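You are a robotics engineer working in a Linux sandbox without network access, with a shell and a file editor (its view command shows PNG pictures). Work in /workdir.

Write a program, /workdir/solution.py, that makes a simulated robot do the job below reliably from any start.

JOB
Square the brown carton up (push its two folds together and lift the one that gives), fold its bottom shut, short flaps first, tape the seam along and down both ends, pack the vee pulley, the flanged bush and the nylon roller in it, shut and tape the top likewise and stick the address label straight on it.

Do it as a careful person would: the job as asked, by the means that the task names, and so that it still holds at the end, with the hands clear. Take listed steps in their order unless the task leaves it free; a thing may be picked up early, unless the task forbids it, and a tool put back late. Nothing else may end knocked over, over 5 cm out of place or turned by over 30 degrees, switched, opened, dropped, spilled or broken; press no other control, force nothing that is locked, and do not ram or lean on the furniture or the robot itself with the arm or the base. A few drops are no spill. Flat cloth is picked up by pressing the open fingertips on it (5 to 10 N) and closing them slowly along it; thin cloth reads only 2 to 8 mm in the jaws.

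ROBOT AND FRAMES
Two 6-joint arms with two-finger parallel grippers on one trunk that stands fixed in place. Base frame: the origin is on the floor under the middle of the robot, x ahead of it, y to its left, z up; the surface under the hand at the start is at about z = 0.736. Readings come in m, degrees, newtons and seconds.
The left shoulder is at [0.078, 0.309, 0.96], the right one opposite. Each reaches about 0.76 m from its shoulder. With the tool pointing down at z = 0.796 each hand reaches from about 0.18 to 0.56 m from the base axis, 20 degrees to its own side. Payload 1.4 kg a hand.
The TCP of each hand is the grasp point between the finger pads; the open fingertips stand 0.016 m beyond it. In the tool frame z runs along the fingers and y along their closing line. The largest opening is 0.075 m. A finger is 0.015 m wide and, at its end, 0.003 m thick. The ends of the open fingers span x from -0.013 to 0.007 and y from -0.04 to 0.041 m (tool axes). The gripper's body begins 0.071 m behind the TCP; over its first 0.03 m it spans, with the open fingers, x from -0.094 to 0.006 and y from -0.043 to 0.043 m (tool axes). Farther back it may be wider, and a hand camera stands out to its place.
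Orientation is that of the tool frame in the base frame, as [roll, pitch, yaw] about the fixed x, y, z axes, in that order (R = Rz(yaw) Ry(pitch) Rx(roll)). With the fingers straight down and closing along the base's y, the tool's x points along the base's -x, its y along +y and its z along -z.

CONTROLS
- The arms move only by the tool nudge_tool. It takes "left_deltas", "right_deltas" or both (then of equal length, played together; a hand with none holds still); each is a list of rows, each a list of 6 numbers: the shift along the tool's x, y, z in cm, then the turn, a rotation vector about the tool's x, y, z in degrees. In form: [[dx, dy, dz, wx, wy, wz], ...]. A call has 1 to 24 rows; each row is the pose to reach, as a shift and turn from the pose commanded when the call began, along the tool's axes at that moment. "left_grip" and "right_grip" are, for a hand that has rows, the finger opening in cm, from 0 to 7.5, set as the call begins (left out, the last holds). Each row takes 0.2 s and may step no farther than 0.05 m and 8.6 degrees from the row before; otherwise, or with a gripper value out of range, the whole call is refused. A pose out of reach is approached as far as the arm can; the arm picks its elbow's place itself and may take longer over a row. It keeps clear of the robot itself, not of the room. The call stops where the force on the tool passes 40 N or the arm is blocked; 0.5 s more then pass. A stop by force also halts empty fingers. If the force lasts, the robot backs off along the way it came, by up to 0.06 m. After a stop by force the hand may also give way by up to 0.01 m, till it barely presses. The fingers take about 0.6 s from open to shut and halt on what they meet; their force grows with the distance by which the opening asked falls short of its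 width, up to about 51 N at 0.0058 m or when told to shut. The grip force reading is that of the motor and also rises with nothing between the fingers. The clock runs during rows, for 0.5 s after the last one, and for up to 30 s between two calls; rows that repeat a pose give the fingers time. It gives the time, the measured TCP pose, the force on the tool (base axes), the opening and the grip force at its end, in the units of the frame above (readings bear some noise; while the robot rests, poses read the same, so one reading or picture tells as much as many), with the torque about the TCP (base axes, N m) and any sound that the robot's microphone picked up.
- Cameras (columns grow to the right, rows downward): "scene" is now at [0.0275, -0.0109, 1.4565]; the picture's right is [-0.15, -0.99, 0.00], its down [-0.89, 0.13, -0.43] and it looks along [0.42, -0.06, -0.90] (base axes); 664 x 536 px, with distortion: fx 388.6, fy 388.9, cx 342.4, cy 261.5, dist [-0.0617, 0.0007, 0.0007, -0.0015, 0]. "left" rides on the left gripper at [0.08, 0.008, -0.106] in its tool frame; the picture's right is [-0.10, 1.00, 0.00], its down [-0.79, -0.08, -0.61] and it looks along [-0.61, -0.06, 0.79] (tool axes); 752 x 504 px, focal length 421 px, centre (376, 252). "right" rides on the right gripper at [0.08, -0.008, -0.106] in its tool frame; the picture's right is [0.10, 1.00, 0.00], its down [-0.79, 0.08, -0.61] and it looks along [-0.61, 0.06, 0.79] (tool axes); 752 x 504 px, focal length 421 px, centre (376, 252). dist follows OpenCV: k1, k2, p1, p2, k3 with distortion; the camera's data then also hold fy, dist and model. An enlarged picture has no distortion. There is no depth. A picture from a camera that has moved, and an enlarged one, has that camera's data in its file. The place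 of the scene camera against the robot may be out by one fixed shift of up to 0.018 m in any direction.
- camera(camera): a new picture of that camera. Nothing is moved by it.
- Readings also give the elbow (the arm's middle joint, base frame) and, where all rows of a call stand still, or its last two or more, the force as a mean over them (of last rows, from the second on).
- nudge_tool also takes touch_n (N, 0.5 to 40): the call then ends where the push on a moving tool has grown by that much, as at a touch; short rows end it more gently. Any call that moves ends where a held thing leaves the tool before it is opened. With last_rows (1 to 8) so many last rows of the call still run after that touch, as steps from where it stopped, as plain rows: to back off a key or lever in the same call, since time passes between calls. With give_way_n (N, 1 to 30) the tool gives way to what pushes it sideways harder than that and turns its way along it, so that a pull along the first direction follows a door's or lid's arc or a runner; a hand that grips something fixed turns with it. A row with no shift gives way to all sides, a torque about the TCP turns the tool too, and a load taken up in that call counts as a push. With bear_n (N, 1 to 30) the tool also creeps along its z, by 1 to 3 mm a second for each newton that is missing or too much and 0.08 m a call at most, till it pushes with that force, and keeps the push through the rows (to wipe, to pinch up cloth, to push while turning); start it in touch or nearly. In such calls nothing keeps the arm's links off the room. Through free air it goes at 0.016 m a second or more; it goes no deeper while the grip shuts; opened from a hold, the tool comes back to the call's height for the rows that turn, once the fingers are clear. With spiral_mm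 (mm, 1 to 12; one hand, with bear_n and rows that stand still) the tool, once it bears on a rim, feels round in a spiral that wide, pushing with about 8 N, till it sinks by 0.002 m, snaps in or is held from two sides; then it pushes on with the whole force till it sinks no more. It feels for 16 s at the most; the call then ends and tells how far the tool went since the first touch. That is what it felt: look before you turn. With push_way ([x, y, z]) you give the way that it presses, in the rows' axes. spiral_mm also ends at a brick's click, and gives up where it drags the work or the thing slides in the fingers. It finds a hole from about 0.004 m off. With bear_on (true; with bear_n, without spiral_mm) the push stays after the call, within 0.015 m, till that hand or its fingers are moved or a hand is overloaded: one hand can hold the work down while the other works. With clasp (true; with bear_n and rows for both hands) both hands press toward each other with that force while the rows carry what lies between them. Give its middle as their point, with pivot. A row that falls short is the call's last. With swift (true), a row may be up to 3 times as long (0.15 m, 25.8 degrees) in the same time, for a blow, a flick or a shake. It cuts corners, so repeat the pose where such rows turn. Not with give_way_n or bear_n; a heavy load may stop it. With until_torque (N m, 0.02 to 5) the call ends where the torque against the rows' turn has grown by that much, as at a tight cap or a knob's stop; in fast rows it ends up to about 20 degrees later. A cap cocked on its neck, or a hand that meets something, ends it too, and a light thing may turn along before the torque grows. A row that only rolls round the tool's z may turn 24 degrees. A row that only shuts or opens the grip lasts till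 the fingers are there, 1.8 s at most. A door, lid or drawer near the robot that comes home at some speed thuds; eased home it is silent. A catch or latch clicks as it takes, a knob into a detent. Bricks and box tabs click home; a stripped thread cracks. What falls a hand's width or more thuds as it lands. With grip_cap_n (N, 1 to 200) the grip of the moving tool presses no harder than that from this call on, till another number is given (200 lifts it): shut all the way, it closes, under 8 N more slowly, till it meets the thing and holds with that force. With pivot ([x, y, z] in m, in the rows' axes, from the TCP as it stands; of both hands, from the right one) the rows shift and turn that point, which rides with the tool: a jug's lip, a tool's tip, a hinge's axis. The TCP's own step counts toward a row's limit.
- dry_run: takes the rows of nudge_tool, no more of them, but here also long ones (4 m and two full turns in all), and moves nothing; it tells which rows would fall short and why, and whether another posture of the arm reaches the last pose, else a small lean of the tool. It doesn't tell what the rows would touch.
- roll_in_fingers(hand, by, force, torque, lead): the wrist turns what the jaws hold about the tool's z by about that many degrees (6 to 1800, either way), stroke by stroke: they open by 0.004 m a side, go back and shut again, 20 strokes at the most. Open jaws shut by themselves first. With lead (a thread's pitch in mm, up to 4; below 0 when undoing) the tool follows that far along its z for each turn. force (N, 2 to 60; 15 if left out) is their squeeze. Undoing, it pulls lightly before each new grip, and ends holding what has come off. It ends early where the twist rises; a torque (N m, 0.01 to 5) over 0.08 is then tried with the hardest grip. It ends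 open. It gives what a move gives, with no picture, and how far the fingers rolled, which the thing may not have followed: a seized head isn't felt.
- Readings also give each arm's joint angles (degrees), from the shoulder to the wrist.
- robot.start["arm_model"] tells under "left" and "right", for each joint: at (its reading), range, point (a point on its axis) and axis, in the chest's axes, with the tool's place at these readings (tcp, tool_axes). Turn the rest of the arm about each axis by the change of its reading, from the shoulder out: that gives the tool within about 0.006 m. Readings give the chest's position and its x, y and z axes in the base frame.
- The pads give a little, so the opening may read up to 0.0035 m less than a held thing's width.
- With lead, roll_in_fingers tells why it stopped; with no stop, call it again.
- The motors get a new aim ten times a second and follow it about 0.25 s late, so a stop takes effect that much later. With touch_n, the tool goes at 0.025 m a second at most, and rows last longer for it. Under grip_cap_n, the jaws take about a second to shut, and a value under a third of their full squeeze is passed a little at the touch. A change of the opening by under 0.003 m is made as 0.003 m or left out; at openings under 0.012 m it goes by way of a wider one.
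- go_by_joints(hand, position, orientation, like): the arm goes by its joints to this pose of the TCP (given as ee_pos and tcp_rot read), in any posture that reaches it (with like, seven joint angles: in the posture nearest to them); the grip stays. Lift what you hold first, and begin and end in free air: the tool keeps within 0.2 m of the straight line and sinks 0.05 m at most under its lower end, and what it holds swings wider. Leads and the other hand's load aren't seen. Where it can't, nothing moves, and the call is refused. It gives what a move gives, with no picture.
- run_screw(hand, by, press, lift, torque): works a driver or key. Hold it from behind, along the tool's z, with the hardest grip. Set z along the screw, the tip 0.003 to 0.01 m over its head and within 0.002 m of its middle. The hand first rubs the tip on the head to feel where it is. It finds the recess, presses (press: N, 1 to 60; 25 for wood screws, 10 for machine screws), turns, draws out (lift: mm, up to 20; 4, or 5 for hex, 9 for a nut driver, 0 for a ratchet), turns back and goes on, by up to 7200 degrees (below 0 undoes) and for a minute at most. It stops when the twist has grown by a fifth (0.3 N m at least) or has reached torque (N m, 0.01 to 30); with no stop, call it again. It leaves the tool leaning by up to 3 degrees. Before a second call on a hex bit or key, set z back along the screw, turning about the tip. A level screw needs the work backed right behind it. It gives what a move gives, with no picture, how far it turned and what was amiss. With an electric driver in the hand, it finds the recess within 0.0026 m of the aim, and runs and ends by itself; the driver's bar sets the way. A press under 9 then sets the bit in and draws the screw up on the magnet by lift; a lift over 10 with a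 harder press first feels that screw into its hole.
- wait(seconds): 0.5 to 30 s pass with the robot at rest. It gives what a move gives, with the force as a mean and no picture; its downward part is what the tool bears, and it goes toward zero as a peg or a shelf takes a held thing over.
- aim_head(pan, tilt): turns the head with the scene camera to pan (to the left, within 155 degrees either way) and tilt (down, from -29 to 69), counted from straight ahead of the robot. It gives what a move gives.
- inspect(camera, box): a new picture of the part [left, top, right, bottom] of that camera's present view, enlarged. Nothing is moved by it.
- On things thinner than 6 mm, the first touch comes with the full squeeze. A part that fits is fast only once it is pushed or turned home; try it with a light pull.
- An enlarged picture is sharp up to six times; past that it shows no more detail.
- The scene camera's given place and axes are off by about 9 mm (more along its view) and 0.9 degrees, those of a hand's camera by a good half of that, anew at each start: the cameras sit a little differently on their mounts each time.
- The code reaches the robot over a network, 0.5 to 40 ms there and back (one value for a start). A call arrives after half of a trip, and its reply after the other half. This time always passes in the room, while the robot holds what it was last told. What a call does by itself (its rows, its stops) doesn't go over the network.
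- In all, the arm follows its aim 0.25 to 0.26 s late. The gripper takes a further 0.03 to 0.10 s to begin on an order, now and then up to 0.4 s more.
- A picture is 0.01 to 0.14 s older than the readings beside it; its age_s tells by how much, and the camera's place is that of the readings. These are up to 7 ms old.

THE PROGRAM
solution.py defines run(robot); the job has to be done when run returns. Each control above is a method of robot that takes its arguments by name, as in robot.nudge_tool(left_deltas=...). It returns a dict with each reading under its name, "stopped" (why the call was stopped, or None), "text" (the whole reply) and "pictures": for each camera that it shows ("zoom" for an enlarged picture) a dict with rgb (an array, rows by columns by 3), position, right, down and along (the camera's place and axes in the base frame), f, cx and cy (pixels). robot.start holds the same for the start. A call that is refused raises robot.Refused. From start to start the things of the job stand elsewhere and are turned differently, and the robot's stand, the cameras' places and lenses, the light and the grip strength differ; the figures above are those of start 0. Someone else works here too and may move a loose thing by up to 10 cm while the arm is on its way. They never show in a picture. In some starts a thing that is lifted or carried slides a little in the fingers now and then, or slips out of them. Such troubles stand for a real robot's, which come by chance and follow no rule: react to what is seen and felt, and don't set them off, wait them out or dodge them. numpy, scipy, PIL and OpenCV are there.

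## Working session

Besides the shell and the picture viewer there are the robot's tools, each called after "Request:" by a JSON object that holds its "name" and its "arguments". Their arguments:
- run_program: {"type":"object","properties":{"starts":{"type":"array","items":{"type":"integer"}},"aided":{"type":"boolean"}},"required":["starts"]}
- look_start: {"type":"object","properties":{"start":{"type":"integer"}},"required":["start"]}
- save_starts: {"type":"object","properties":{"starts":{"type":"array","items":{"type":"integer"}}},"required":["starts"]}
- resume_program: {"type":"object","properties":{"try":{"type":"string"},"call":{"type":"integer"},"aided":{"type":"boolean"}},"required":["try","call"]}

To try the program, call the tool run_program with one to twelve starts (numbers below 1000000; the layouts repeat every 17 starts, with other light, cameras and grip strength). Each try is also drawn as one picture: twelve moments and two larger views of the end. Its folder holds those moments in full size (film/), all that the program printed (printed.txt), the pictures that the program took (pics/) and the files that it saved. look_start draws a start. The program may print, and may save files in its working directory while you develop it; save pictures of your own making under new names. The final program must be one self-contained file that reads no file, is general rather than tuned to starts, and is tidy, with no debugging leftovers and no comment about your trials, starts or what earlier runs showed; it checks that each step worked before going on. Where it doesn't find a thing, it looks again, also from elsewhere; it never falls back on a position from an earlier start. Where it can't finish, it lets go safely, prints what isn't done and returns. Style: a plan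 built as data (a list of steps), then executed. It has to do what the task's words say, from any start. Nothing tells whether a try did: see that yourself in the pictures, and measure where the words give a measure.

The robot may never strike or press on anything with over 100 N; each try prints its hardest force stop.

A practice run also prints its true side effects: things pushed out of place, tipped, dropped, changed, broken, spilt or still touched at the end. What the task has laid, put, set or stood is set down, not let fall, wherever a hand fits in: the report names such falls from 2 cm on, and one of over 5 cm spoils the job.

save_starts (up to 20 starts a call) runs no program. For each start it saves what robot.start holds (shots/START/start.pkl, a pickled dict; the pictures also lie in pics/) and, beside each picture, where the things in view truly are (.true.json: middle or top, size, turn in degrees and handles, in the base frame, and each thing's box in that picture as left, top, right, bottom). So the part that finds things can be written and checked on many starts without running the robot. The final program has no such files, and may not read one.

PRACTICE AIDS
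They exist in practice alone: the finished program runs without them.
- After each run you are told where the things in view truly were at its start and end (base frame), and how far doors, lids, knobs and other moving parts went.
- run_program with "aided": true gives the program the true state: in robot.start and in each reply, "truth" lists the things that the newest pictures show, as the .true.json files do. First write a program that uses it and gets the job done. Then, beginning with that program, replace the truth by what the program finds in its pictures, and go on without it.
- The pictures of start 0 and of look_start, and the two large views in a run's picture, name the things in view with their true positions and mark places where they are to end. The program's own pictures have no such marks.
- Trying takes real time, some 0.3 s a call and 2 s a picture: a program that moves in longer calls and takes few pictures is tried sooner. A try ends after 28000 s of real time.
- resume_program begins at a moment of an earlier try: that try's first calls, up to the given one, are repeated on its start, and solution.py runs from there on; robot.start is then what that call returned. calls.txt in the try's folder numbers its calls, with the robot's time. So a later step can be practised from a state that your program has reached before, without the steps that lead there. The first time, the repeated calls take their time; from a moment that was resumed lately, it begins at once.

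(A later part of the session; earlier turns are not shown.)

```bash
cd /workdir && python3 -c "
import json
for s in [2,13,9,10,11,12]:
  for c in ['scene','left','right']:
    for t in json.load(open(f'shots/{s}/pics/000_{c}.true.json'))['things']:
        if 'tape' in t['name'] or 'feeder' in t['name'] or 'label' in t['name']: print(s,c,t)
"
cat > solution.py <<'EOF'
import numpy as np, pickle
def run(robot):
    r = robot.go_by_joints(hand="right", position=[0.25,-0.5,1.05], orientation=[180,0,180])
    print(r["text"]); print(r.keys())
    r = robot.aim_head(pan=-15, tilt=48)
    print(r["text"]); print(r.keys())
    r = robot.camera(camera="scene")
    print(r["text"]); print(r.keys())
    for t in r.get("truth", []): print(t)
    p = r["pictures"]["scene"]
    def px(P):
        d = np.array(P)-p["position"]
        z = d@p["along"]
        return p["cx"]+p["f"]*(d@p["right"])/z, p["cy"]+p["f"]*(d@p["down"])/z
    for P,w in [([0.62,-0.17,0.85],110),([0.6,-0.07,0.9],55),([0.6,-0.25,0.9],55),([0.56,-0.07,0.8],55),([0.56,-0.25,0.8],55),([0.454,0.148,0.8],55),([0.35,-0.25,0.74],120)]:
        u,v = px(P)
        r = robot.inspect(camera="scene", box=[int(u-w),int(v-w*.8),int(u+w),int(v+w*.8)])
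        print(r["text"])
EOF
```

```text
2 scene {'name': 'address label', 'centre': [0.642, 0.051, 0.817], 'size': [0.062, 0.1, 0.0], 'yaw': -98.0, 'tilt': 0, 'foot_top_z': [0.816, 0.818], 'box': [234, 175, 264, 211]}
2 scene {'name': 'red tape gun', 'centre': [0.4, -0.515, 0.771], 'size': [0.307, 0.125, 0.058], 'yaw': 11.0, 'tilt': 0, 'foot_top_z': [0.742, 0.8], 'handles': [[0.312, -0.55, 0.771]], 'box': [485, 182, 555, 282]}
2 left {'name': 'address label', 'centre': [0.642, 0.051, 0.817], 'size': [0.062, 0.1, 0.0], 'yaw': -98.0, 'tilt': 0, 'foot_top_z': [0.816, 0.818], 'box': [25, 380, 97, 428]}
2 left {'name': 'red tape gun', 'centre': [0.4, -0.515, 0.771], 'size': [0.307, 0.125, 0.058], 'yaw': 11.0, 'tilt': 0, 'foot_top_z': [0.742, 0.8], 'handles': [[0.312, -0.55, 0.771]]}
2 right {'name': 'address label', 'centre': [0.642, 0.051, 0.817], 'size': [0.062, 0.1, 0.0], 'yaw': -98.0, 'tilt': 0, 'foot_top_z': [0.816, 0.818], 'box': [630, 381, 671, 407]}
2 right {'name': 'red tape gun', 'centre': [0.4, -0.515, 0.771], 'size': [0.307, 0.125, 0.058], 'yaw': 11.0, 'tilt': 0, 'foot_top_z': [0.742, 0.8], 'handles': [[0.312, -0.55, 0.771]], 'box': [0, 135, 81, 344]}
13 scene {'name': 'address label', 'centre': [0.466, 0.186, 0.815], 'size': [0.062, 0.1, 0.0], 'yaw': -70.0, 'tilt': 0, 'foot_top_z': [0.814, 0.816], 'box': [240, 263, 256, 281]}
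13 scene {'name': 'label feeder', 'centre': [0.497, 0.198, 0.778], 'size': [0.12, 0.118, 0.075], 'yaw': -70.0, 'tilt': 0, 'foot_top_z': [0.74, 0.815], 'box': [204, 240, 268, 291]}
13 scene {'name': 'red tape gun', 'centre': [0.513, -0.578, 0.769], 'size': [0.307, 0.125, 0.058], 'yaw': 17.0, 'tilt': 0, 'foot_top_z': [0.74, 0.798], 'handles': [[0.429, -0.623, 0.769]], 'box': [490, 184, 537, 250]}
13 left {'name': 'address label', 'centre': [0.466, 0.186, 0.815], 'size': [0.062, 0.1, 0.0], 'yaw': -70.0, 'tilt': 0, 'foot_top_z': [0.814, 0.816], 'box': [441, 246, 506, 349]}
13 left {'name': 'label feeder', 'centre': [0.497, 0.198, 0.778], 'size': [0.12, 0.118, 0.075], 'yaw': -70.0, 'tilt': 0, 'foot_top_z': [0.74, 0.815], 'box': [414, 212, 571, 382]}
13 left {'name': 'red tape gun', 'centre': [0.513, -0.578, 0.769], 'size': [0.307, 0.125, 0.058], 'yaw': 17.0, 'tilt': 0, 'foot_top_z': [0.74, 0.798], 'handles': [[0.429, -0.623, 0.769]]}
13 right {'name': 'address label', 'centre': [0.466, 0.186, 0.815], 'size': [0.062, 0.1, 0.0], 'yaw': -70.0, 'tilt': 0, 'foot_top_z': [0.814, 0.816]}
13 right {'name': 'label feeder', 'centre': [0.497, 0.198, 0.778], 'size': [0.12, 0.118, 0.075], 'yaw': -70.0, 'tilt': 0, 'foot_top_z': [0.74, 0.815], 'box': [731, 249, 752, 328]}
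13 right {'name': 'red tape gun', 'centre': [0.513, -0.578, 0.769], 'size': [0.307, 0.125, 0.058], 'yaw': 17.0, 'tilt': 0, 'foot_top_z': [0.74, 0.798], 'handles': [[0.429, -0.623, 0.769]], 'box': [0, 179, 64, 358]}
9 scene {'name': 'address label', 'centre': [0.669, 0.163, 0.815], 'size': [0.062, 0.1, 0.0], 'yaw': -121.0, 'tilt': 0, 'foot_top_z': [0.814, 0.815], 'box': [298, 242, 341, 274]}
9 left {'name': 'address label', 'centre': [0.669, 0.163, 0.815], 'size': [0.062, 0.1, 0.0], 'yaw': -121.0, 'tilt': 0, 'foot_top_z': [0.814, 0.815]}
9 right {'name': 'address label', 'centre': [0.669, 0.163, 0.815], 'size': [0.062, 0.1, 0.0], 'yaw': -121.0, 'tilt': 0, 'foot_top_z': [0.814, 0.815]}
10 scene {'name': 'address label', 'centre': [0.642, 0.157, 0.824], 'size': [0.062, 0.1, 0.0], 'yaw': -117.0, 'tilt': 0, 'foot_top_z': [0.823, 0.825], 'box': [260, 208, 298, 240]}
10 left {'name': 'address label', 'centre': [0.642, 0.157, 0.824], 'size': [0.062, 0.1, 0.0], 'yaw': -117.0, 'tilt': 0, 'foot_top_z': [0.823, 0.825]}
10 right {'name': 'address label', 'centre': [0.642, 0.157, 0.824], 'size': [0.062, 0.1, 0.0], 'yaw': -117.0, 'tilt': 0, 'foot_top_z': [0.823, 0.825], 'box': [653, 392, 752, 459]}
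11 scene {'name': 'address label', 'centre': [0.643, 0.116, 0.808], 'size': [0.062, 0.1, 0.0], 'yaw': -96.0, 'tilt': 0, 'foot_top_z': [0.807, 0.808], 'box': [294, 197, 323, 224]}
11 left {'name': 'address label', 'centre': [0.643, 0.116, 0.808], 'size': [0.062, 0.1, 0.0], 'yaw': -96.0, 'tilt': 0, 'foot_top_z': [0.807, 0.808]}
11 right {'name': 'address label', 'centre': [0.643, 0.116, 0.808], 'size': [0.062, 0.1, 0.0], 'yaw': -96.0, 'tilt': 0, 'foot_top_z': [0.807, 0.808], 'box': [688, 353, 752, 400]}
12 scene {'name': 'address label', 'centre': [0.635, 0.12, 0.825], 'size': [0.062, 0.1, 0.0], 'yaw': -87.0, 'tilt': 0, 'foot_top_z': [0.824, 0.826], 'box': [293, 219, 318, 247]}
12 left {'name': 'address label', 'centre': [0.635, 0.12, 0.825], 'size': [0.062, 0.1, 0.0], 'yaw': -87.0, 'tilt': 0, 'foot_top_z': [0.824, 0.826]}
12 right {'name': 'address label', 'centre': [0.635, 0.12, 0.825], 'size': [0.062, 0.1, 0.0], 'yaw': -87.0, 'tilt': 0, 'foot_top_z': [0.824, 0.826], 'box': [642, 390, 716, 448]}
```

Request:
{"name": "run_program", "arguments": {"starts": [0], "aided": true}}

```text
start 0: the program crashed; ended at 0 s after 1 calls; force stops 0; side effects: none; picture: runs/002_start0/film.png
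truly, at the start (base frame, m): brown carton middle [0.361, -0.171, 0.738], turned -105.0 degrees; vee pulley middle [0.318, 0.02, 0.75], turned -1.0 degrees; brown carton inside top [0.32, -0.159, 0.814], turned -105.0 degrees; flanged bush middle [0.392, 0.043, 0.751], turned -118.0 degrees; nylon roller middle [0.286, 0.132, 0.752], turned 162.0 degrees; address label middle [0.454, 0.148, 0.811], turned -85.0 degrees; brown carton left bottom flap middle [0.289, -0.12, 0.744], turned to 0.0 degrees (shut 90.0, open 0.0); brown carton front bottom flap middle [0.278, -0.148, 0.738], turned to 0.0 degrees (shut 90.0, open 0.0); brown carton left wall middle [0.369, -0.142, 0.744], turned to 2.0 degrees (shut 90.0, open 0.0); top nut middle [0.36, 0.481, 0.743], turned 87.0 degrees; brown carton back bottom flap middle [0.238, -0.292, 0.747], turned to 0.0 degrees (shut 90.0, open 0.0); brown carton back wall middle [0.321, -0.315, 0.747], turned to 178.0 degrees (shut 90.0, open 0.0); die spring middle [0.463, 0.437, 0.761], turned -93.0 degrees; brown carton left top flap middle [0.448, -0.164, 0.744], turned to 0.0 degrees (shut 90.0, open 0.0); brown carton front top flap middle [0.444, -0.194, 0.738], turned to 0.0 degrees (shut 90.0, open 0.0); brown carton back top flap middle [0.404, -0.338, 0.747], turned to 0.0 degrees (shut 90.0, open 0.0)
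truly, at the end (base frame, m): brown carton middle [0.361, -0.171, 0.738], turned -105.0 degrees; vee pulley middle [0.318, 0.02, 0.75], turned -1.0 degrees; brown carton inside top [0.32, -0.159, 0.814], turned -105.0 degrees; flanged bush middle [0.392, 0.043, 0.751], turned -118.0 degrees; nylon roller middle [0.286, 0.132, 0.752], turned 162.0 degrees; address label middle [0.454, 0.148, 0.811], turned -85.0 degrees; brown carton left bottom flap middle [0.289, -0.12, 0.744], turned to 0.0 degrees (shut 90.0, open 0.0); brown carton front bottom flap middle [0.278, -0.148, 0.738], turned to 0.0 degrees (shut 90.0, open 0.0); brown carton left wall middle [0.369, -0.142, 0.744], turned to 2.0 degrees (shut 90.0, open 0.0); top nut middle [0.36, 0.481, 0.743], turned 87.0 degrees; brown carton back bottom flap middle [0.238, -0.292, 0.747], turned to 0.0 degrees (shut 90.0, open 0.0); brown carton back wall middle [0.321, -0.315, 0.747], turned to 178.0 degrees (shut 90.0, open 0.0); die spring middle [0.463, 0.437, 0.761], turned -93.0 degrees; brown carton left top flap middle [0.448, -0.164, 0.744], turned to 0.0 degrees (shut 90.0, open 0.0); brown carton front top flap middle [0.444, -0.194, 0.738], turned to 0.0 degrees (shut 90.0, open 0.0); brown carton back top flap middle [0.404, -0.338, 0.747], turned to 0.0 degrees (shut 90.0, open 0.0)
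truly, parts that move: brown carton left bottom flap turns from 90 (shut) to 0 (open) degrees: 0 at the start, 0 to 0 on the way, 0 at the end; brown carton front bottom flap turns from 90 (shut) to 0 (open) degrees: 0 at the start, 0 to 0 on the way, 0 at the end; brown carton left wall turns from 90 (shut) to 0 (open) degrees: 2 at the start, 2 to 2 on the way, 2 at the end; brown carton back bottom flap turns from 90 (shut) to 0 (open) degrees: 0 at the start, 0 to 0 on the way, 0 at the end; brown carton back wall turns from 90 (shut) to 0 (open) degrees: 178 at the start, 178 to 178 on the way, 178 at the end; brown carton left top flap turns from 90 (shut) to 0 (open) degrees: 0 at the start, 0 to 0 on the way, 0 at the end; brown carton front top flap turns from 90 (shut) to 0 (open) degrees: 0 at the start, 0 to 0 on the way, 0 at the end; brown carton back top flap turns from 90 (shut) to 0 (open) degrees: 0 at the start, 0 to 0 on the way, 0 at the end
Traceback (most recent call last):
  File "solution.py", line 3, in run
    r = robot.go_by_joints(hand="right", position=[0.25,-0.5,1.05], orientation=[180,0,180])
Refused: it found no way there; nothing moved
```

```bash
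cd /workdir && cat > solution.py <<'EOF'
import numpy as np, pickle
def run(robot):
    rows=[[0.3*i,-3.5*i,-0.2*i,0,0,0] for i in range(1,13)]
    r = robot.dry_run(right_deltas=rows); print(r)
    r = robot.nudge_tool(right_deltas=rows)
    print(r["text"]); print(r.keys(), r["pictures"].keys())
    r = robot.aim_head(pan=-15, tilt=48)
    print(r["text"]); print(r.keys(), r["pictures"].keys())
    r = robot.camera(camera="scene")
    print(r["text"]); print(r.keys())
    for t in r.get("truth", []): print(t if 'tape' in str(t) else str(t)[:60])
    p = r["pictures"]["scene"]
    def px(P):
        d = np.array(P)-p["position"]
        z = d@p["along"]
        return p["cx"]+p["f"]*(d@p["right"])/z, p["cy"]+p["f"]*(d@p["down"])/z
    for P,w in [([0.62,-0.17,0.85],125),([0.454,0.148,0.8],55),([0.37,-0.53,0.77],80),([0.35,-0.25,0.74],120)]:
        u,v = px(P)
        r = robot.inspect(camera="scene", box=[int(u-w),int(v-w*.8),int(u+w),int(v+w*.8)])
        print(r["text"]); print({k:(v if k!='rgb' else v.shape) for k,v in r["pictures"]["zoom"].items()})
EOF
```

```text
(no output)
```

Request:
{"name": "run_program", "arguments": {"starts": [0], "aided": true}}

```text
start 0: the program ran to its end; ended at 4 s after 8 calls; force stops 0; side effects: none; picture: runs/003_start0/film.png
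truly, at the start (base frame, m): brown carton middle [0.361, -0.171, 0.738], turned -105.0 degrees; vee pulley middle [0.318, 0.02, 0.75], turned -1.0 degrees; brown carton inside top [0.32, -0.159, 0.814], turned -105.0 degrees; flanged bush middle [0.392, 0.043, 0.751], turned -118.0 degrees; nylon roller middle [0.286, 0.132, 0.752], turned 162.0 degrees; address label middle [0.454, 0.148, 0.811], turned -85.0 degrees; brown carton left bottom flap middle [0.289, -0.12, 0.744], turned to 0.0 degrees (shut 90.0, open 0.0); brown carton front bottom flap middle [0.278, -0.148, 0.738], turned to 0.0 degrees (shut 90.0, open 0.0); brown carton left wall middle [0.369, -0.142, 0.744], turned to 2.0 degrees (shut 90.0, open 0.0); top nut middle [0.36, 0.481, 0.743], turned 87.0 degrees; brown carton back bottom flap middle [0.238, -0.292, 0.747], turned to 0.0 degrees (shut 90.0, open 0.0); brown carton back wall middle [0.321, -0.315, 0.747], turned to 178.0 degrees (shut 90.0, open 0.0); die spring middle [0.463, 0.437, 0.761], turned -93.0 degrees; brown carton left top flap middle [0.448, -0.164, 0.744], turned to 0.0 degrees (shut 90.0, open 0.0); brown carton front top flap middle [0.444, -0.194, 0.738], turned to 0.0 degrees (shut 90.0, open 0.0); brown carton back top flap middle [0.404, -0.338, 0.747], turned to 0.0 degrees (shut 90.0, open 0.0)
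truly, at the end (base frame, m): brown carton middle [0.361, -0.171, 0.738], turned -105.0 degrees; vee pulley middle [0.318, 0.02, 0.75], turned -1.0 degrees; brown carton inside top [0.32, -0.159, 0.814], turned -105.0 degrees; flanged bush middle [0.392, 0.043, 0.751], turned -118.0 degrees; nylon roller middle [0.286, 0.132, 0.752], turned 162.0 degrees; address label middle [0.454, 0.148, 0.811], turned -85.0 degrees; top nut middle [0.36, 0.481, 0.743], turned 87.0 degrees; red tape gun middle [0.387, -0.553, 0.765], turned 0.0 degrees; die spring middle [0.463, 0.437, 0.761], turned -93.0 degrees; strip guide middle [0.343, 0.637, 0.741], turned -87.0 degrees; backing plate middle [0.459, 0.557, 0.746], turned -96.0 degrees; headed punch middle [0.556, 0.497, 0.773], turned -93.0 degrees; brown carton right wall middle [0.313, -0.344, 0.74], turned to 2.0 degrees (shut 90.0, open 0.0); brown carton right bottom flap middle [0.233, -0.322, 0.74], turned to -0.0 degrees (shut 90.0, open 0.0); brown carton right top flap middle [0.392, -0.366, 0.74], turned to -0.0 degrees (shut 90.0, open 0.0); headed punch middle [0.559, 0.547, 0.773], turned -93.0 degrees
truly, parts that move: brown carton left bottom flap turns from 90 (shut) to 0 (open) degrees: 0 at the start, 0 to 0 on the way, 0 at the end; brown carton front bottom flap turns from 90 (shut) to 0 (open) degrees: 0 at the start, 0 to 0 on the way, 0 at the end; brown carton left wall turns from 90 (shut) to 0 (open) degrees: 2 at the start, 2 to 2 on the way, 2 at the end; brown carton back bottom flap turns from 90 (shut) to 0 (open) degrees: 0 at the start, 0 to 0 on the way, 0 at the end; brown carton back wall turns from 90 (shut) to 0 (open) degrees: 178 at the start, 178 to 178 on the way, 178 at the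 end; brown carton left top flap turns from 90 (shut) to 0 (open) degrees: 0 at the start, 0 to 0 on the way, 0 at the end; brown carton front top flap turns from 90 (shut) to 0 (open) degrees: 0 at the start, 0 to 0 on the way, 0 at the end; brown carton back top flap turns from 90 (shut) to 0 (open) degrees: 0 at the start, 0 to 0 on the way, 0 at the end
 angles', 'right_elbow', 'chest position', 'chest axes', 'head pan, tilt', 'truth', 'pictures']) dict_keys([])
taken
dict_keys(['stopped', 'text', 'taken', 'truth', 'pictures'])
{'name': 'brown carton', 'centre': [0.361, -0.171, 0.738], '
{'name': 'vee pulley', 'centre': [0.318, 0.02, 0.75], 'size'
{'name': 'brown carton inside', 'top': [0.32, -0.159, 0.814]
{'name': 'flanged bush', 'centre': [0.392, 0.043, 0.751], 's
{'name': 'nylon roller', 'centre': [0.286, 0.132, 0.752], 's
{'name': 'address label', 'centre': [0.454, 0.148, 0.811], '
{'name': 'top nut', 'centre': [0.36, 0.481, 0.743], 'size': 
{'name': 'red tape gun', 'centre': [0.387, -0.553, 0.765], 'size': [0.307, 0.125, 0.058], 'yaw': 0.0, 'tilt': 0, 'foot_top_z': [0.736, 0.794], 'handles': [[0.294, -0.571, 0.765]]}
{'name': 'die spring', 'centre': [0.463, 0.437, 0.761], 'siz
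{'name': 'strip guide', 'centre': [0.343, 0.637, 0.741], 'si
{'name': 'backing plate', 'centre': [0.459, 0.557, 0.746], '
{'name': 'headed punch', 'centre': [0.556, 0.497, 0.773], 's
{'name': 'headed punch', 'centre': [0.559, 0.547, 0.773], 's
{'name': 'brown carton back wall', 'centre': [0.321, -0.315,
{'name': 'punch block', 'centre': [0.557, 0.522, 0.75], 'siz
{'name': 'brown carton back bottom flap', 'centre': [0.238, 
2.63 times; it has an f, cx and cy of its own
{'position': array([ 0.05  , -0.0257,  1.4819]), 'right': array([-0.2582, -0.9661,  0.    ]), 'down': array([-0.7183,  0.192 , -0.6687]), 'along': array([ 0.646 , -0.1727, -0.7435]), 'f': 1020.4, 'cx': 343.2, 'cy': 288.3, 'age_s': 0.022, 'rgb': (536, 664, 3)}
5.81 times; it has an f, cx and cy of its own
{'position': array([ 0.05  , -0.0257,  1.4819]), 'right': array([-0.2582, -0.9661,  0.    ]), 'down': array([-0.7183,  0.192 , -0.6687]), 'along': array([ 0.646 , -0.1727, -0.7435]), 'f': 2256.8, 'cx': 1178.9, 'cy': -349.2, 'age_s': 0.042, 'rgb': (536, 664, 3)}
3.87 times; it has an f, cx and cy of its own
{'position': array([ 0.05  , -0.0257,  1.4819]), 'right': array([-0.2582, -0.9661,  0.    ]), 'down': array([-0.7183,  0.192 , -0.6687]), 'along': array([ 0.646 , -0.1727, -0.7435]), 'f': 1504.1, 'cx': -431.1, 'cy': -15.7, 'age_s': 0.028, 'rgb': (536, 664, 3)}
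2.67 times; it has an f, cx and cy of its own
{'position': array([ 0.05  , -0.0257,  1.4819]), 'right': array([-0.2582, -0.9661,  0.    ]), 'down': array([-0.7183,  0.192 , -0.6687]), 'along': array([ 0.646 , -0.1727, -0.7435]), 'f': 1039.5, 'cx': 139.6, 'cy': -56.4, 'age_s': 0.025, 'rgb': (536, 664, 3)}
```

```bash
cd /workdir && ls -R runs/003_start0 | head -40; head -c 2800 runs/003_start0/printed.txt; cat runs/003_start0/calls.txt | cut -c1-200
```

```text
runs/003_start0:
calls.txt
film
film.png
pics
printed.txt
solution.py

runs/003_start0/film:
00_0s.png
01_0s.png
02_0s.png
03_4s.png
04_4s.png
05_4s.png
06_4s.png
07_4s.png
08_4s.png
09_4s.png
10_4s.png
11_4s.png

runs/003_start0/pics:
000_left.json
000_left.png
000_right.json
000_right.png
000_scene.json
000_scene.png
004_scene.json
004_scene.png
005_zoom.json
005_zoom.png
006_zoom.json
006_zoom.png
007_zoom.json
007_zoom.png
008_zoom.json
008_zoom.png
{'stopped': None, 'text': 'right hand would fall short: row 12 (row 12: joint 4 at its end (1 is at the shoulder); short by 0.035 m and 0.0 degrees; no clear posture reaches the last pose from here; it does with the tool turned by [-15.0, 0.0, 0.0] degrees about the base axes)', 'right hand would fall short': 'row 12 (row 12: joint 4 at its end (1 is at the shoulder); short by 0.035 m and 0.0 degrees; no clear posture reaches the last pose from here; it does with the tool turned by [-15.0, 0.0, 0.0] degrees about the base axes)', 'truth': [{'name': 'brown carton', 'centre': [0.361, -0.171, 0.738], 'size': [0.21, 0.096, 0.004], 'yaw': -105.0, 'tilt': 0, 'foot_top_z': [0.736, 0.739]}, {'name': 'vee pulley', 'centre': [0.318, 0.02, 0.75], 'size': [0.054, 0.054, 0.028], 'yaw': -1.0, 'tilt': 0, 'foot_top_z': [0.736, 0.764]}, {'name': 'brown carton inside', 'top': [0.32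, -0.159, 0.814], 'size': [0.198, 0.138], 'yaw': -105.0}, {'name': 'flanged bush', 'centre': [0.392, 0.043, 0.751], 'size': [0.046, 0.046, 0.03], 'yaw': -118.0, 'tilt': 0, 'foot_top_z': [0.736, 0.766]}, {'name': 'nylon roller', 'centre': [0.286, 0.132, 0.752], 'size': [0.044, 0.044, 0.032], 'yaw': 162.0, 'tilt': 0, 'foot_top_z': [0.736, 0.768]}, {'name': 'address label', 'centre': [0.454, 0.148, 0.811], 'size': [0.062, 0.1, 0.0], 'yaw': -85.0, 'tilt': 0, 'foot_top_z': [0.81, 0.812]}, {'name': 'brown carton left bottom flap', 'centre': [0.289, -0.12, 0.744], 'handles': [[0.254, -0.135, 0.745]], 'moves': 'turns', 'axis': [-0.27, -0.96, 0.03], 'pivot': [0.326, -0.13, 0.744], 'now': 0.0, 'shut_open': [90.0, 0.0]}, {'name': 'brown carton front bottom flap', 'centre': [0.278, -0.148, 0.738], 'handles': [[0.258, -0.107, 0.738]], 'moves': 'turns', 'axis': [0.27, 0.96, 0.0], 'pivot': [0.314, -0.158, 0.738], 'now': 0.0, 'shut_open': [90.0, 0.0]}, {'name': 'brown carton left wall', 'centre': [0.369, -0.142, 0.744], 'moves': 'turns', 'axis': [-0.96, 0.27, 0.0], 'pivot': [0.349, -0.214, 0.745], 'now': 2.0, 'shut_open': [90.0, 0.0]}, {'name': 'top nut', 'centre': [0.36, 0.481, 0.743], 'size': [0.026, 0.026, 0.014], 'yaw': 87.0, 'tilt': 0, 'foot_top_z': [0.736, 0.75]}, {'name': 'brown carton back bottom flap', 'centre': [0.238, -0.292, 0.747], 'handles': [[0.2, -0.317, 0.747]], 'moves': 'turns', 'axis': [-0.27, -0.96, 0.0], 'pivot': [0.274, -0.302, 0.747], 'now': 0.0, 'shut_open': [90.0, 0.0]}, {'name': 'brown carton back wall', 'centre': [0.321, -0.315, 0.747], 'moves': 'turns', 'axis': [-0.96, 0.27, 0.0], 'pivot': [0.293, -0.416, 0.745], 'now': 178.0, 'shut_open': [90.0, 0.0]}, {'name': 'die spring', 'centre': [0.463, 0.437, 0.761], 'size': [0.025, 0.025, 0.05], 'yaw': -93.0, 'tilt':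 0, 'foot_top_z': [0.736, 0.786]}, {'name': 'brown carton left top flap', 'centre': [0.448, -0.164, 0.744], 'handles': [[0.1 0.0 s dry_run
2 3.0 s nudge_tool
3 4.2 s aim_head
4 4.2 s camera
5 4.2 s inspect
6 4.2 s inspect
7 4.2 s inspect
8 4.3 s inspect
```

View /workdir/runs/003_start0/film.png

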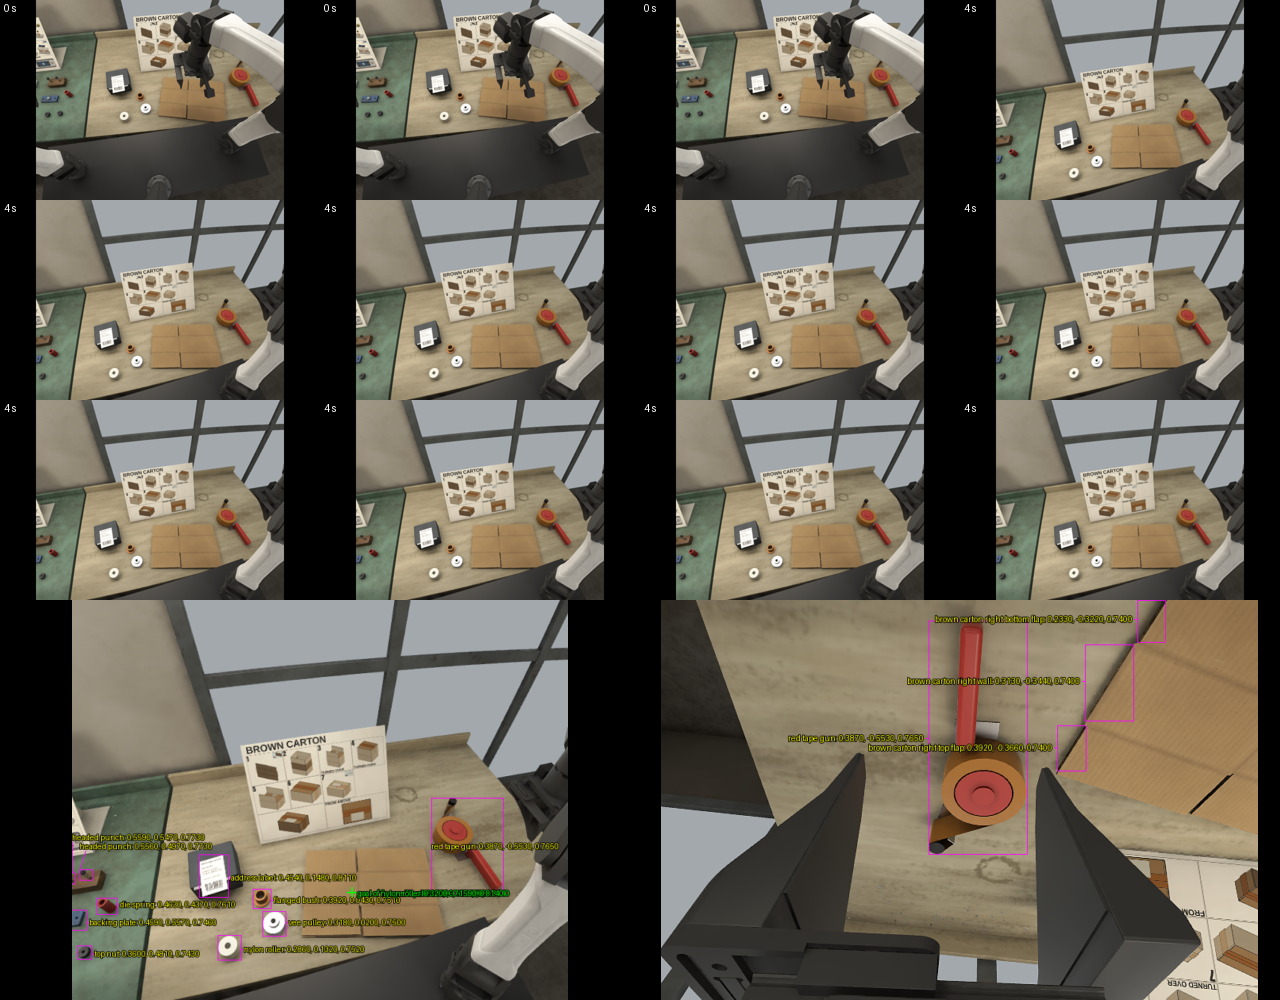

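```bash
cd /workdir && python3 -c "
from PIL import Image
W=Image.new('RGB',(664*2,536*2))
for j in range(4): W.paste(Image.open(f'runs/003_start0/pics/00{5+j}_zoom.png'),((j%2)*664,(j//2)*536))
W.save('my/a.png')"; sed -n 2,45p runs/003_start0/printed.txt | cut -c1-400
```

```text
clock: 3.0
left_ee_pos: [0.2858, 0.4314, 1.0124]
left_tcp_rot: [179.1, -0.2, -179.8]
left_ft_force: [-1.1, 0.2, -0.6]
left_wrist_torque: [-0.03, 0.0, 0.03]
left_finger_gap: 0.075
left_gripper_force: 0.1
left_joint angles: [-25.5, 6.3, 0.0, 90.6, 82.9, 90.9, -25.3]
left_elbow: [0.1041, 0.321, 1.2221]
right_ee_pos: [0.2482, -0.5611, 1.021]
right_tcp_rot: [-179.4, -0.2, 179.7]
right_ft_force: [0.4, 0.0, 0.0]
right_wrist_torque: [-0.03, 0.04, -0.02]
right_finger_gap: 0.075
right_gripper_force: 0.0
right_joint angles: [-48.1, 17.9, 0.0, 74.5, 87.3, 90.5, -47.9]
right_elbow: [0.1268, -0.3751, 1.211]
right hand out of reach, approached as far as the arm can: row 12 (row 12: joint 4 at its end (1 is at the shoulder); short by 0.036 m and 0.0 degrees)
right joints allow a turn about the tool's z of: [10.0, -70.0]
chest position: [-0.0003, -0.0001, 0.9599]
chest axes: [[1.0, 0.0, 0.0], [0.0, 1.0, 0.0], [0.0, 0.0, 1.0]]
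head pan, tilt: [-8.4, 64.7]
dict_keys(['stopped', 'text', 'clock', 'left_ee_pos', 'left_tcp_rot', 'left_ft_force', 'left_wrist_torque', 'left_finger_gap', 'left_gripper_force', 'left_joint angles', 'left_elbow', 'right_ee_pos', 'right_tcp_rot', 'right_ft_force', 'right_wrist_torque', 'right_finger_gap', 'right_gripper_force', 'right_joint angles', 'right_elbow', 'right hand out of reach, approached as far as the arm can', "r
clock: 4.2
left_ee_pos: [0.2857, 0.4314, 1.0124]
left_tcp_rot: [179.1, -0.2, -179.8]
left_ft_force: [0.3, -0.3, -0.2]
left_wrist_torque: [0.01, 0.0, -0.01]
left_finger_gap: 0.075
left_gripper_force: 0.0
left_joint angles: [-25.6, 6.3, 0.0, 90.6, 82.9, 90.9, -25.3]
left_elbow: [0.1041, 0.321, 1.2221]
right_ee_pos: [0.2482, -0.561, 1.0209]
right_tcp_rot: [-179.4, -0.2, 179.8]
right_ft_force: [0.1, 1.1, -1.1]
right_wrist_torque: [-0.07, 0.06, -0.04]
right_finger_gap: 0.075
right_gripper_force: 0.0
right_joint angles: [-48.1, 17.9, 0.0, 74.5, 87.3, 90.5, -47.9]
right_elbow: [0.1268, -0.3751, 1.211]
chest position: [-0.0003, -0.0001, 0.9599]
chest axes: [[1.0, 0.0, 0.0], [0.0, 1.0, 0.0], [0.0, 0.0, 1.0]]
head pan, tilt: [-15.0, 48.0]
dict_keys(['stopped', 'text', 'clock', 'left_ee_pos', 'left_tcp_rot', 'left_ft_force', 'left_wrist_torque', 'left_finger_gap', 'left_gripper_force', 'left_joint angles', 'left_elbow', 'right_ee_pos', 'right_tcp_rot', 'right_ft_force', 'right_wrist_torque', 'right_finger_gap', 'right_gripper_force', 'right_joint angles', 'right_elbow', 'chest position', 'chest axes', 'head pan, tilt', 'truth', 'pic
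```

View /workdir/my/a.png

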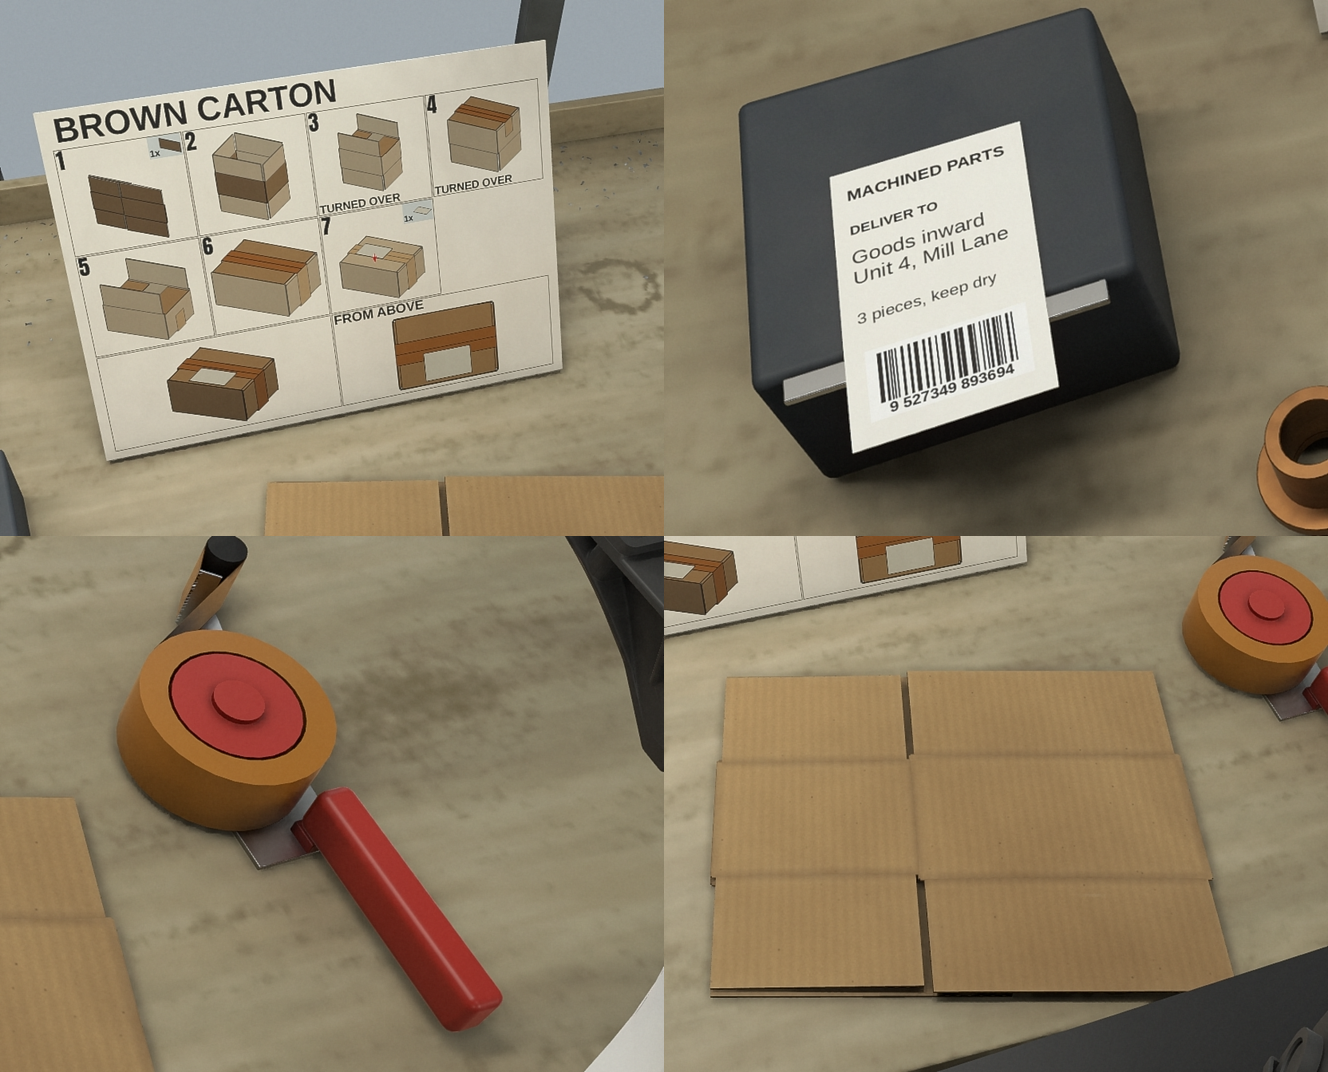

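```bash
cd /workdir && sed -n 24p runs/003_start0/printed.txt | cut -c380-; mkdir -p dev && cat > dev/kin.py <<'EOF'
import numpy as np
from scipy.spatial.transform import Rotation as Rot

def unit(v):
    v = np.asarray(v, float)
    return v / np.linalg.norm(v)

def turn(axis, deg):
    """Rotation matrix about an axis."""
    x, y, z = unit(axis)
    a = np.radians(deg)
    K = np.array([[0, -z, y], [z, 0, -x], [-y, x, 0]])
    return np.eye(3) + np.sin(a) * K + (1 - np.cos(a)) * K @ K

def rotvec(R):
    return Rot.from_matrix(R).as_rotvec()

def frame(z, x):
    """Tool axes with the fingers along z and the tool's x as near to x as can be."""
    z = unit(z)
    x = unit(np.asarray(x, float) - z * np.dot(x, z))
    return np.column_stack([x, np.cross(z, x), z])

class Arm:
    """Kinematics of one arm, from the model that the robot gives."""
    LIVE = [0, 1, 3, 4, 5, 6]

    def __init__(self, model, chest):
        pick = lambda key: np.array(model[key], float)[self.LIVE]
        self.at, self.range = pick("at"), pick("range")
        self.point = pick("point") + chest
        self.axis = np.array([unit(a) for a in pick("axis")])
        self.tcp = np.array(model["tcp"]) + chest
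        self.axes = Rot.from_matrix(np.array(model["tool_axes"]).T).as_matrix()
        self.K = np.array([[[0, -z, y], [z, 0, -x], [-y, x, 0]] for x, y, z in self.axis])
        self.KK = self.K @ self.K

    def chain(self, q):
        a = np.radians(np.asarray(q) - self.at)[:, None, None]
        steps = np.eye(3) + np.sin(a) * self.K + (1 - np.cos(a)) * self.KK
        R, t = np.eye(3), np.zeros(3)
        points, axes = np.empty((6, 3)), np.empty((6, 3))
        for i in range(6):
            points[i], axes[i] = R @ self.point[i] + t, R @ self.axis[i]
            R = R @ steps[i]
            t = points[i] - R @ self.point[i]
        return R @ self.tcp + t, R @ self.axes, points, axes

    def fk(self, q):
        return self.chain(q)[:2]

    def jac(self, q):
        p, R, points, axes = self.chain(q)
        return p, R, np.vstack([np.cross(axes, p - points).T, axes.T])

    def ik(self, p, R, q, margin=1.0, rounds=40):
        """Joint angles near q for a tool pose, and what they miss it by (m)."""
        q = np.array(q, float)
        lo, hi = self.range[:, 0] + margin, self.range[:, 1] - margin
        for _ in range(rounds):
            p0, R0, J = self.jac(q)
            e = np.r_[p - p0, 0.2 * rotvec(R @ R0.T)]
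            miss = np.linalg.norm(e)
            if miss < 1e-5:
                break
            J[3:] *= 0.2
            step = np.degrees(np.linalg.solve(J.T @ J + (1e-5 + 0.02 * miss ** 2) * np.eye(6), J.T @ e))
            new = np.clip(q + step * min(1, 25 / np.abs(step).max()), lo, hi)
            if np.abs(new - q).max() < 1e-3:
                break
            q = new
        return q, miss
EOF
python3 - <<'EOF'
import sys,pickle; sys.path.insert(0,'/workdir/dev')
from kin import *
np.set_printoptions(precision=4,suppress=True,linewidth=150)
for s in [0,1,5]:
  d=pickle.load(open(f'/workdir/shots/{s}/start.pkl','rb'))
  print(d['chest position'], d['left_ee_pos'], d['right_ee_pos'],d['left_tcp_rot'],d['right_tcp_rot'])
  for h in ['left','right']:
    A=Arm(d['arm_model'][h],np.array(d['chest position']))
    p,R,pts,ax=A.chain([0,0,90,90,90,0])
    if s==0: print(pts);print(ax)
    print(p,Rot.from_matrix(R).as_euler('xyz',degrees=True), Rot.from_matrix(A.axes).as_euler('xyz',degrees=True))
p,R=A.fk([-48.1,17.9,74.5,87.3,90.5,-47.9]);print(p,Rot.from_matrix(R).as_euler('xyz',degrees=True))
for s in range(17):
  d=pickle.load(open(f'/workdir/shots/{s}/start.pkl','rb'))
  print(s,d['left_ee_pos'], d['right_ee_pos'],d['head pan, tilt'],d['pictures']['scene']['position'],d['pictures']['scene']['f'],d['pictures']['left']['f'])
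EOF
```

```text
r as the arm can', "right joints allow a turn about the tool's z of", 'chest position', 'chest axes', 'head pan, tilt', 'truth', 'pictures']) dict_keys([])
[-0.0003, -0.0001, 0.9599] [0.2857, 0.4315, 1.0124] [0.2828, -0.1765, 1.0038] [179.1, -0.2, -179.8] [179.3, 0.0, -179.9]
[[0.0597 0.2999 0.919 ]
 [0.0797 0.2998 0.9599]
 [0.0797 0.2998 1.2239]
 [0.3247 0.2999 1.2839]
 [0.3642 0.2999 1.2099]
 [0.3247 0.2999 1.1746]]
[[ 0.      0.     -1.    ]
 [-0.      1.      0.    ]
 [-0.      1.      0.    ]
 [-0.      1.      0.    ]
 [ 1.      0.      0.0001]
 [-0.0001 -0.0001  1.    ]]
[0.2807 0.2999 1.0436] [ 179.9962    0.0061 -179.9978] [ 179.1401   -0.2016 -179.755 ]
[[ 0.0597 -0.3001  0.919 ]
 [ 0.0797 -0.3001  0.9599]
 [ 0.0797 -0.3     1.2239]
 [ 0.3247 -0.3001  1.2839]
 [ 0.3641 -0.3001  1.21  ]
 [ 0.3247 -0.3001  1.1746]]
[[ 0.      0.      1.    ]
 [ 0.      1.      0.    ]
 [ 0.      1.     -0.    ]
 [ 0.      1.      0.    ]
 [-1.      0.     -0.0002]
 [ 0.0002 -0.0001 -1.    ]]
[ 0.2807 -0.3001  1.0436] [-179.9971    0.0083 -179.9984] [ 179.3411    0.0061 -179.937 ]
[0.0001, 0.0002, 0.9602] [0.3181, 0.0985, 0.9641] [0.2928, -0.1609, 0.9855] [-179.3, 0.2, 179.7] [179.1, 0.3, 180.0]
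[0.2811 0.3002 1.0439] [-179.9945    0.0019 -179.9954] [-179.2613    0.1881  179.7033]
[ 0.2811 -0.2998  1.044 ] [ 179.9967    0.0048 -179.9998] [179.066    0.2576 179.9721]
[0.0001, 0.0002, 0.9602] [0.2878, 0.4237, 0.9763] [0.3179, -0.2391, 1.0188] [179.6, -0.3, -179.5] [-179.5, 0.7, -179.9]
[0.281  0.3002 1.0439] [ 179.9974   -0.005  -179.9925] [ 179.632    -0.3108 -179.532 ]
[ 0.2811 -0.2998  1.0439] [ 179.9996   -0.0046 -179.9959] [-179.4605    0.7499 -179.8561]
[ 0.2485 -0.5609  1.021 ] [-179.4467   -0.1732  179.802 ]
0 [0.2857, 0.4315, 1.0124] [0.2828, -0.1765, 1.0038] [-8.4, 64.7] [ 0.0275 -0.0109  1.4565] 388.6 420.8
1 [0.3181, 0.0985, 0.9641] [0.2928, -0.1609, 0.9855] [-5.4, 59.1] [ 0.0371 -0.0078  1.4642] 330.5 420.8
2 [0.2719, 0.4509, 1.0161] [0.3428, -0.1981, 0.9579] [-13.7, 59.1] [ 0.0352 -0.0198  1.4642] 389.2 420.8
3 [0.3171, 0.1033, 0.9491] [0.2885, -0.1679, 0.9904] [-10.4, 60.3] [ 0.0342 -0.0148  1.4624] 351.8 420.8
4 [0.2852, 0.4302, 0.9947] [0.3243, -0.2231, 0.9838] [-8.2, 62.2] [ 0.0316 -0.0111  1.4598] 325.5 420.8
5 [0.2878, 0.4237, 0.9763] [0.3179, -0.2391, 1.0188] [-3.4, 58.7] [ 0.0379 -0.005   1.4647] 349.8 420.8
6 [0.2786, 0.4382, 0.9554] [0.2892, -0.1667, 1.0094] [-13.6, 63.8] [ 0.0278 -0.0178  1.4577] 375.5 420.8
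7 [0.343, 0.5046, 0.9498] [0.3537, -0.1707, 0.9487] [11.4, 49.5] [0.0495 0.0193 1.4793] 325.6 420.8
8 [0.2806, 0.4376, 0.9598] [0.3492, -0.1819, 0.9614] [-4.7, 56.3] [ 0.0415 -0.0072  1.4684] 388.1 420.8
9 [0.2731, 0.4474, 0.9543] [0.282, -0.1783, 1.023] [8.9, 47.9] [0.0523 0.0153 1.4822] 346.0 420.8
10 [0.2783, 0.4364, 0.9626] [0.342, -0.1983, 0.9649] [-2.2, 55.2] [ 0.0433 -0.0034  1.4701] 313.1 420.8
11 [0.2738, 0.4444, 1.0017] [0.38, -0.2027, 0.9477] [3.0, 56.4] [0.0415 0.0045 1.4683] 312.5 420.8
12 [0.2679, 0.4548, 0.9641] [0.3405, -0.2002, 0.966] [1.5, 52.6] [0.0472 0.0025 1.4742] 332.9 420.8
13 [0.3219, 0.0916, 0.9568] [0.3717, -0.2359, 0.9563] [-5.4, 58.9] [ 0.0375 -0.0079  1.4645] 326.4 420.8
14 [0.315, 0.1065, 0.9543] [0.2901, -0.1647, 1.0226] [-0.7, 60.9] [ 0.0345 -0.0009  1.4616] 330.0 420.8
15 [0.2813, 0.4291, 0.9603] [0.3187, -0.2354, 0.9643] [-11.3, 56.1] [ 0.0404 -0.0173  1.4687] 344.6 420.8
16 [0.3261, 0.0855, 0.9622] [0.2756, -0.188, 1.0254] [-3.2, 57.0] [ 0.0406 -0.0048  1.4673] 387.0 420.8
```

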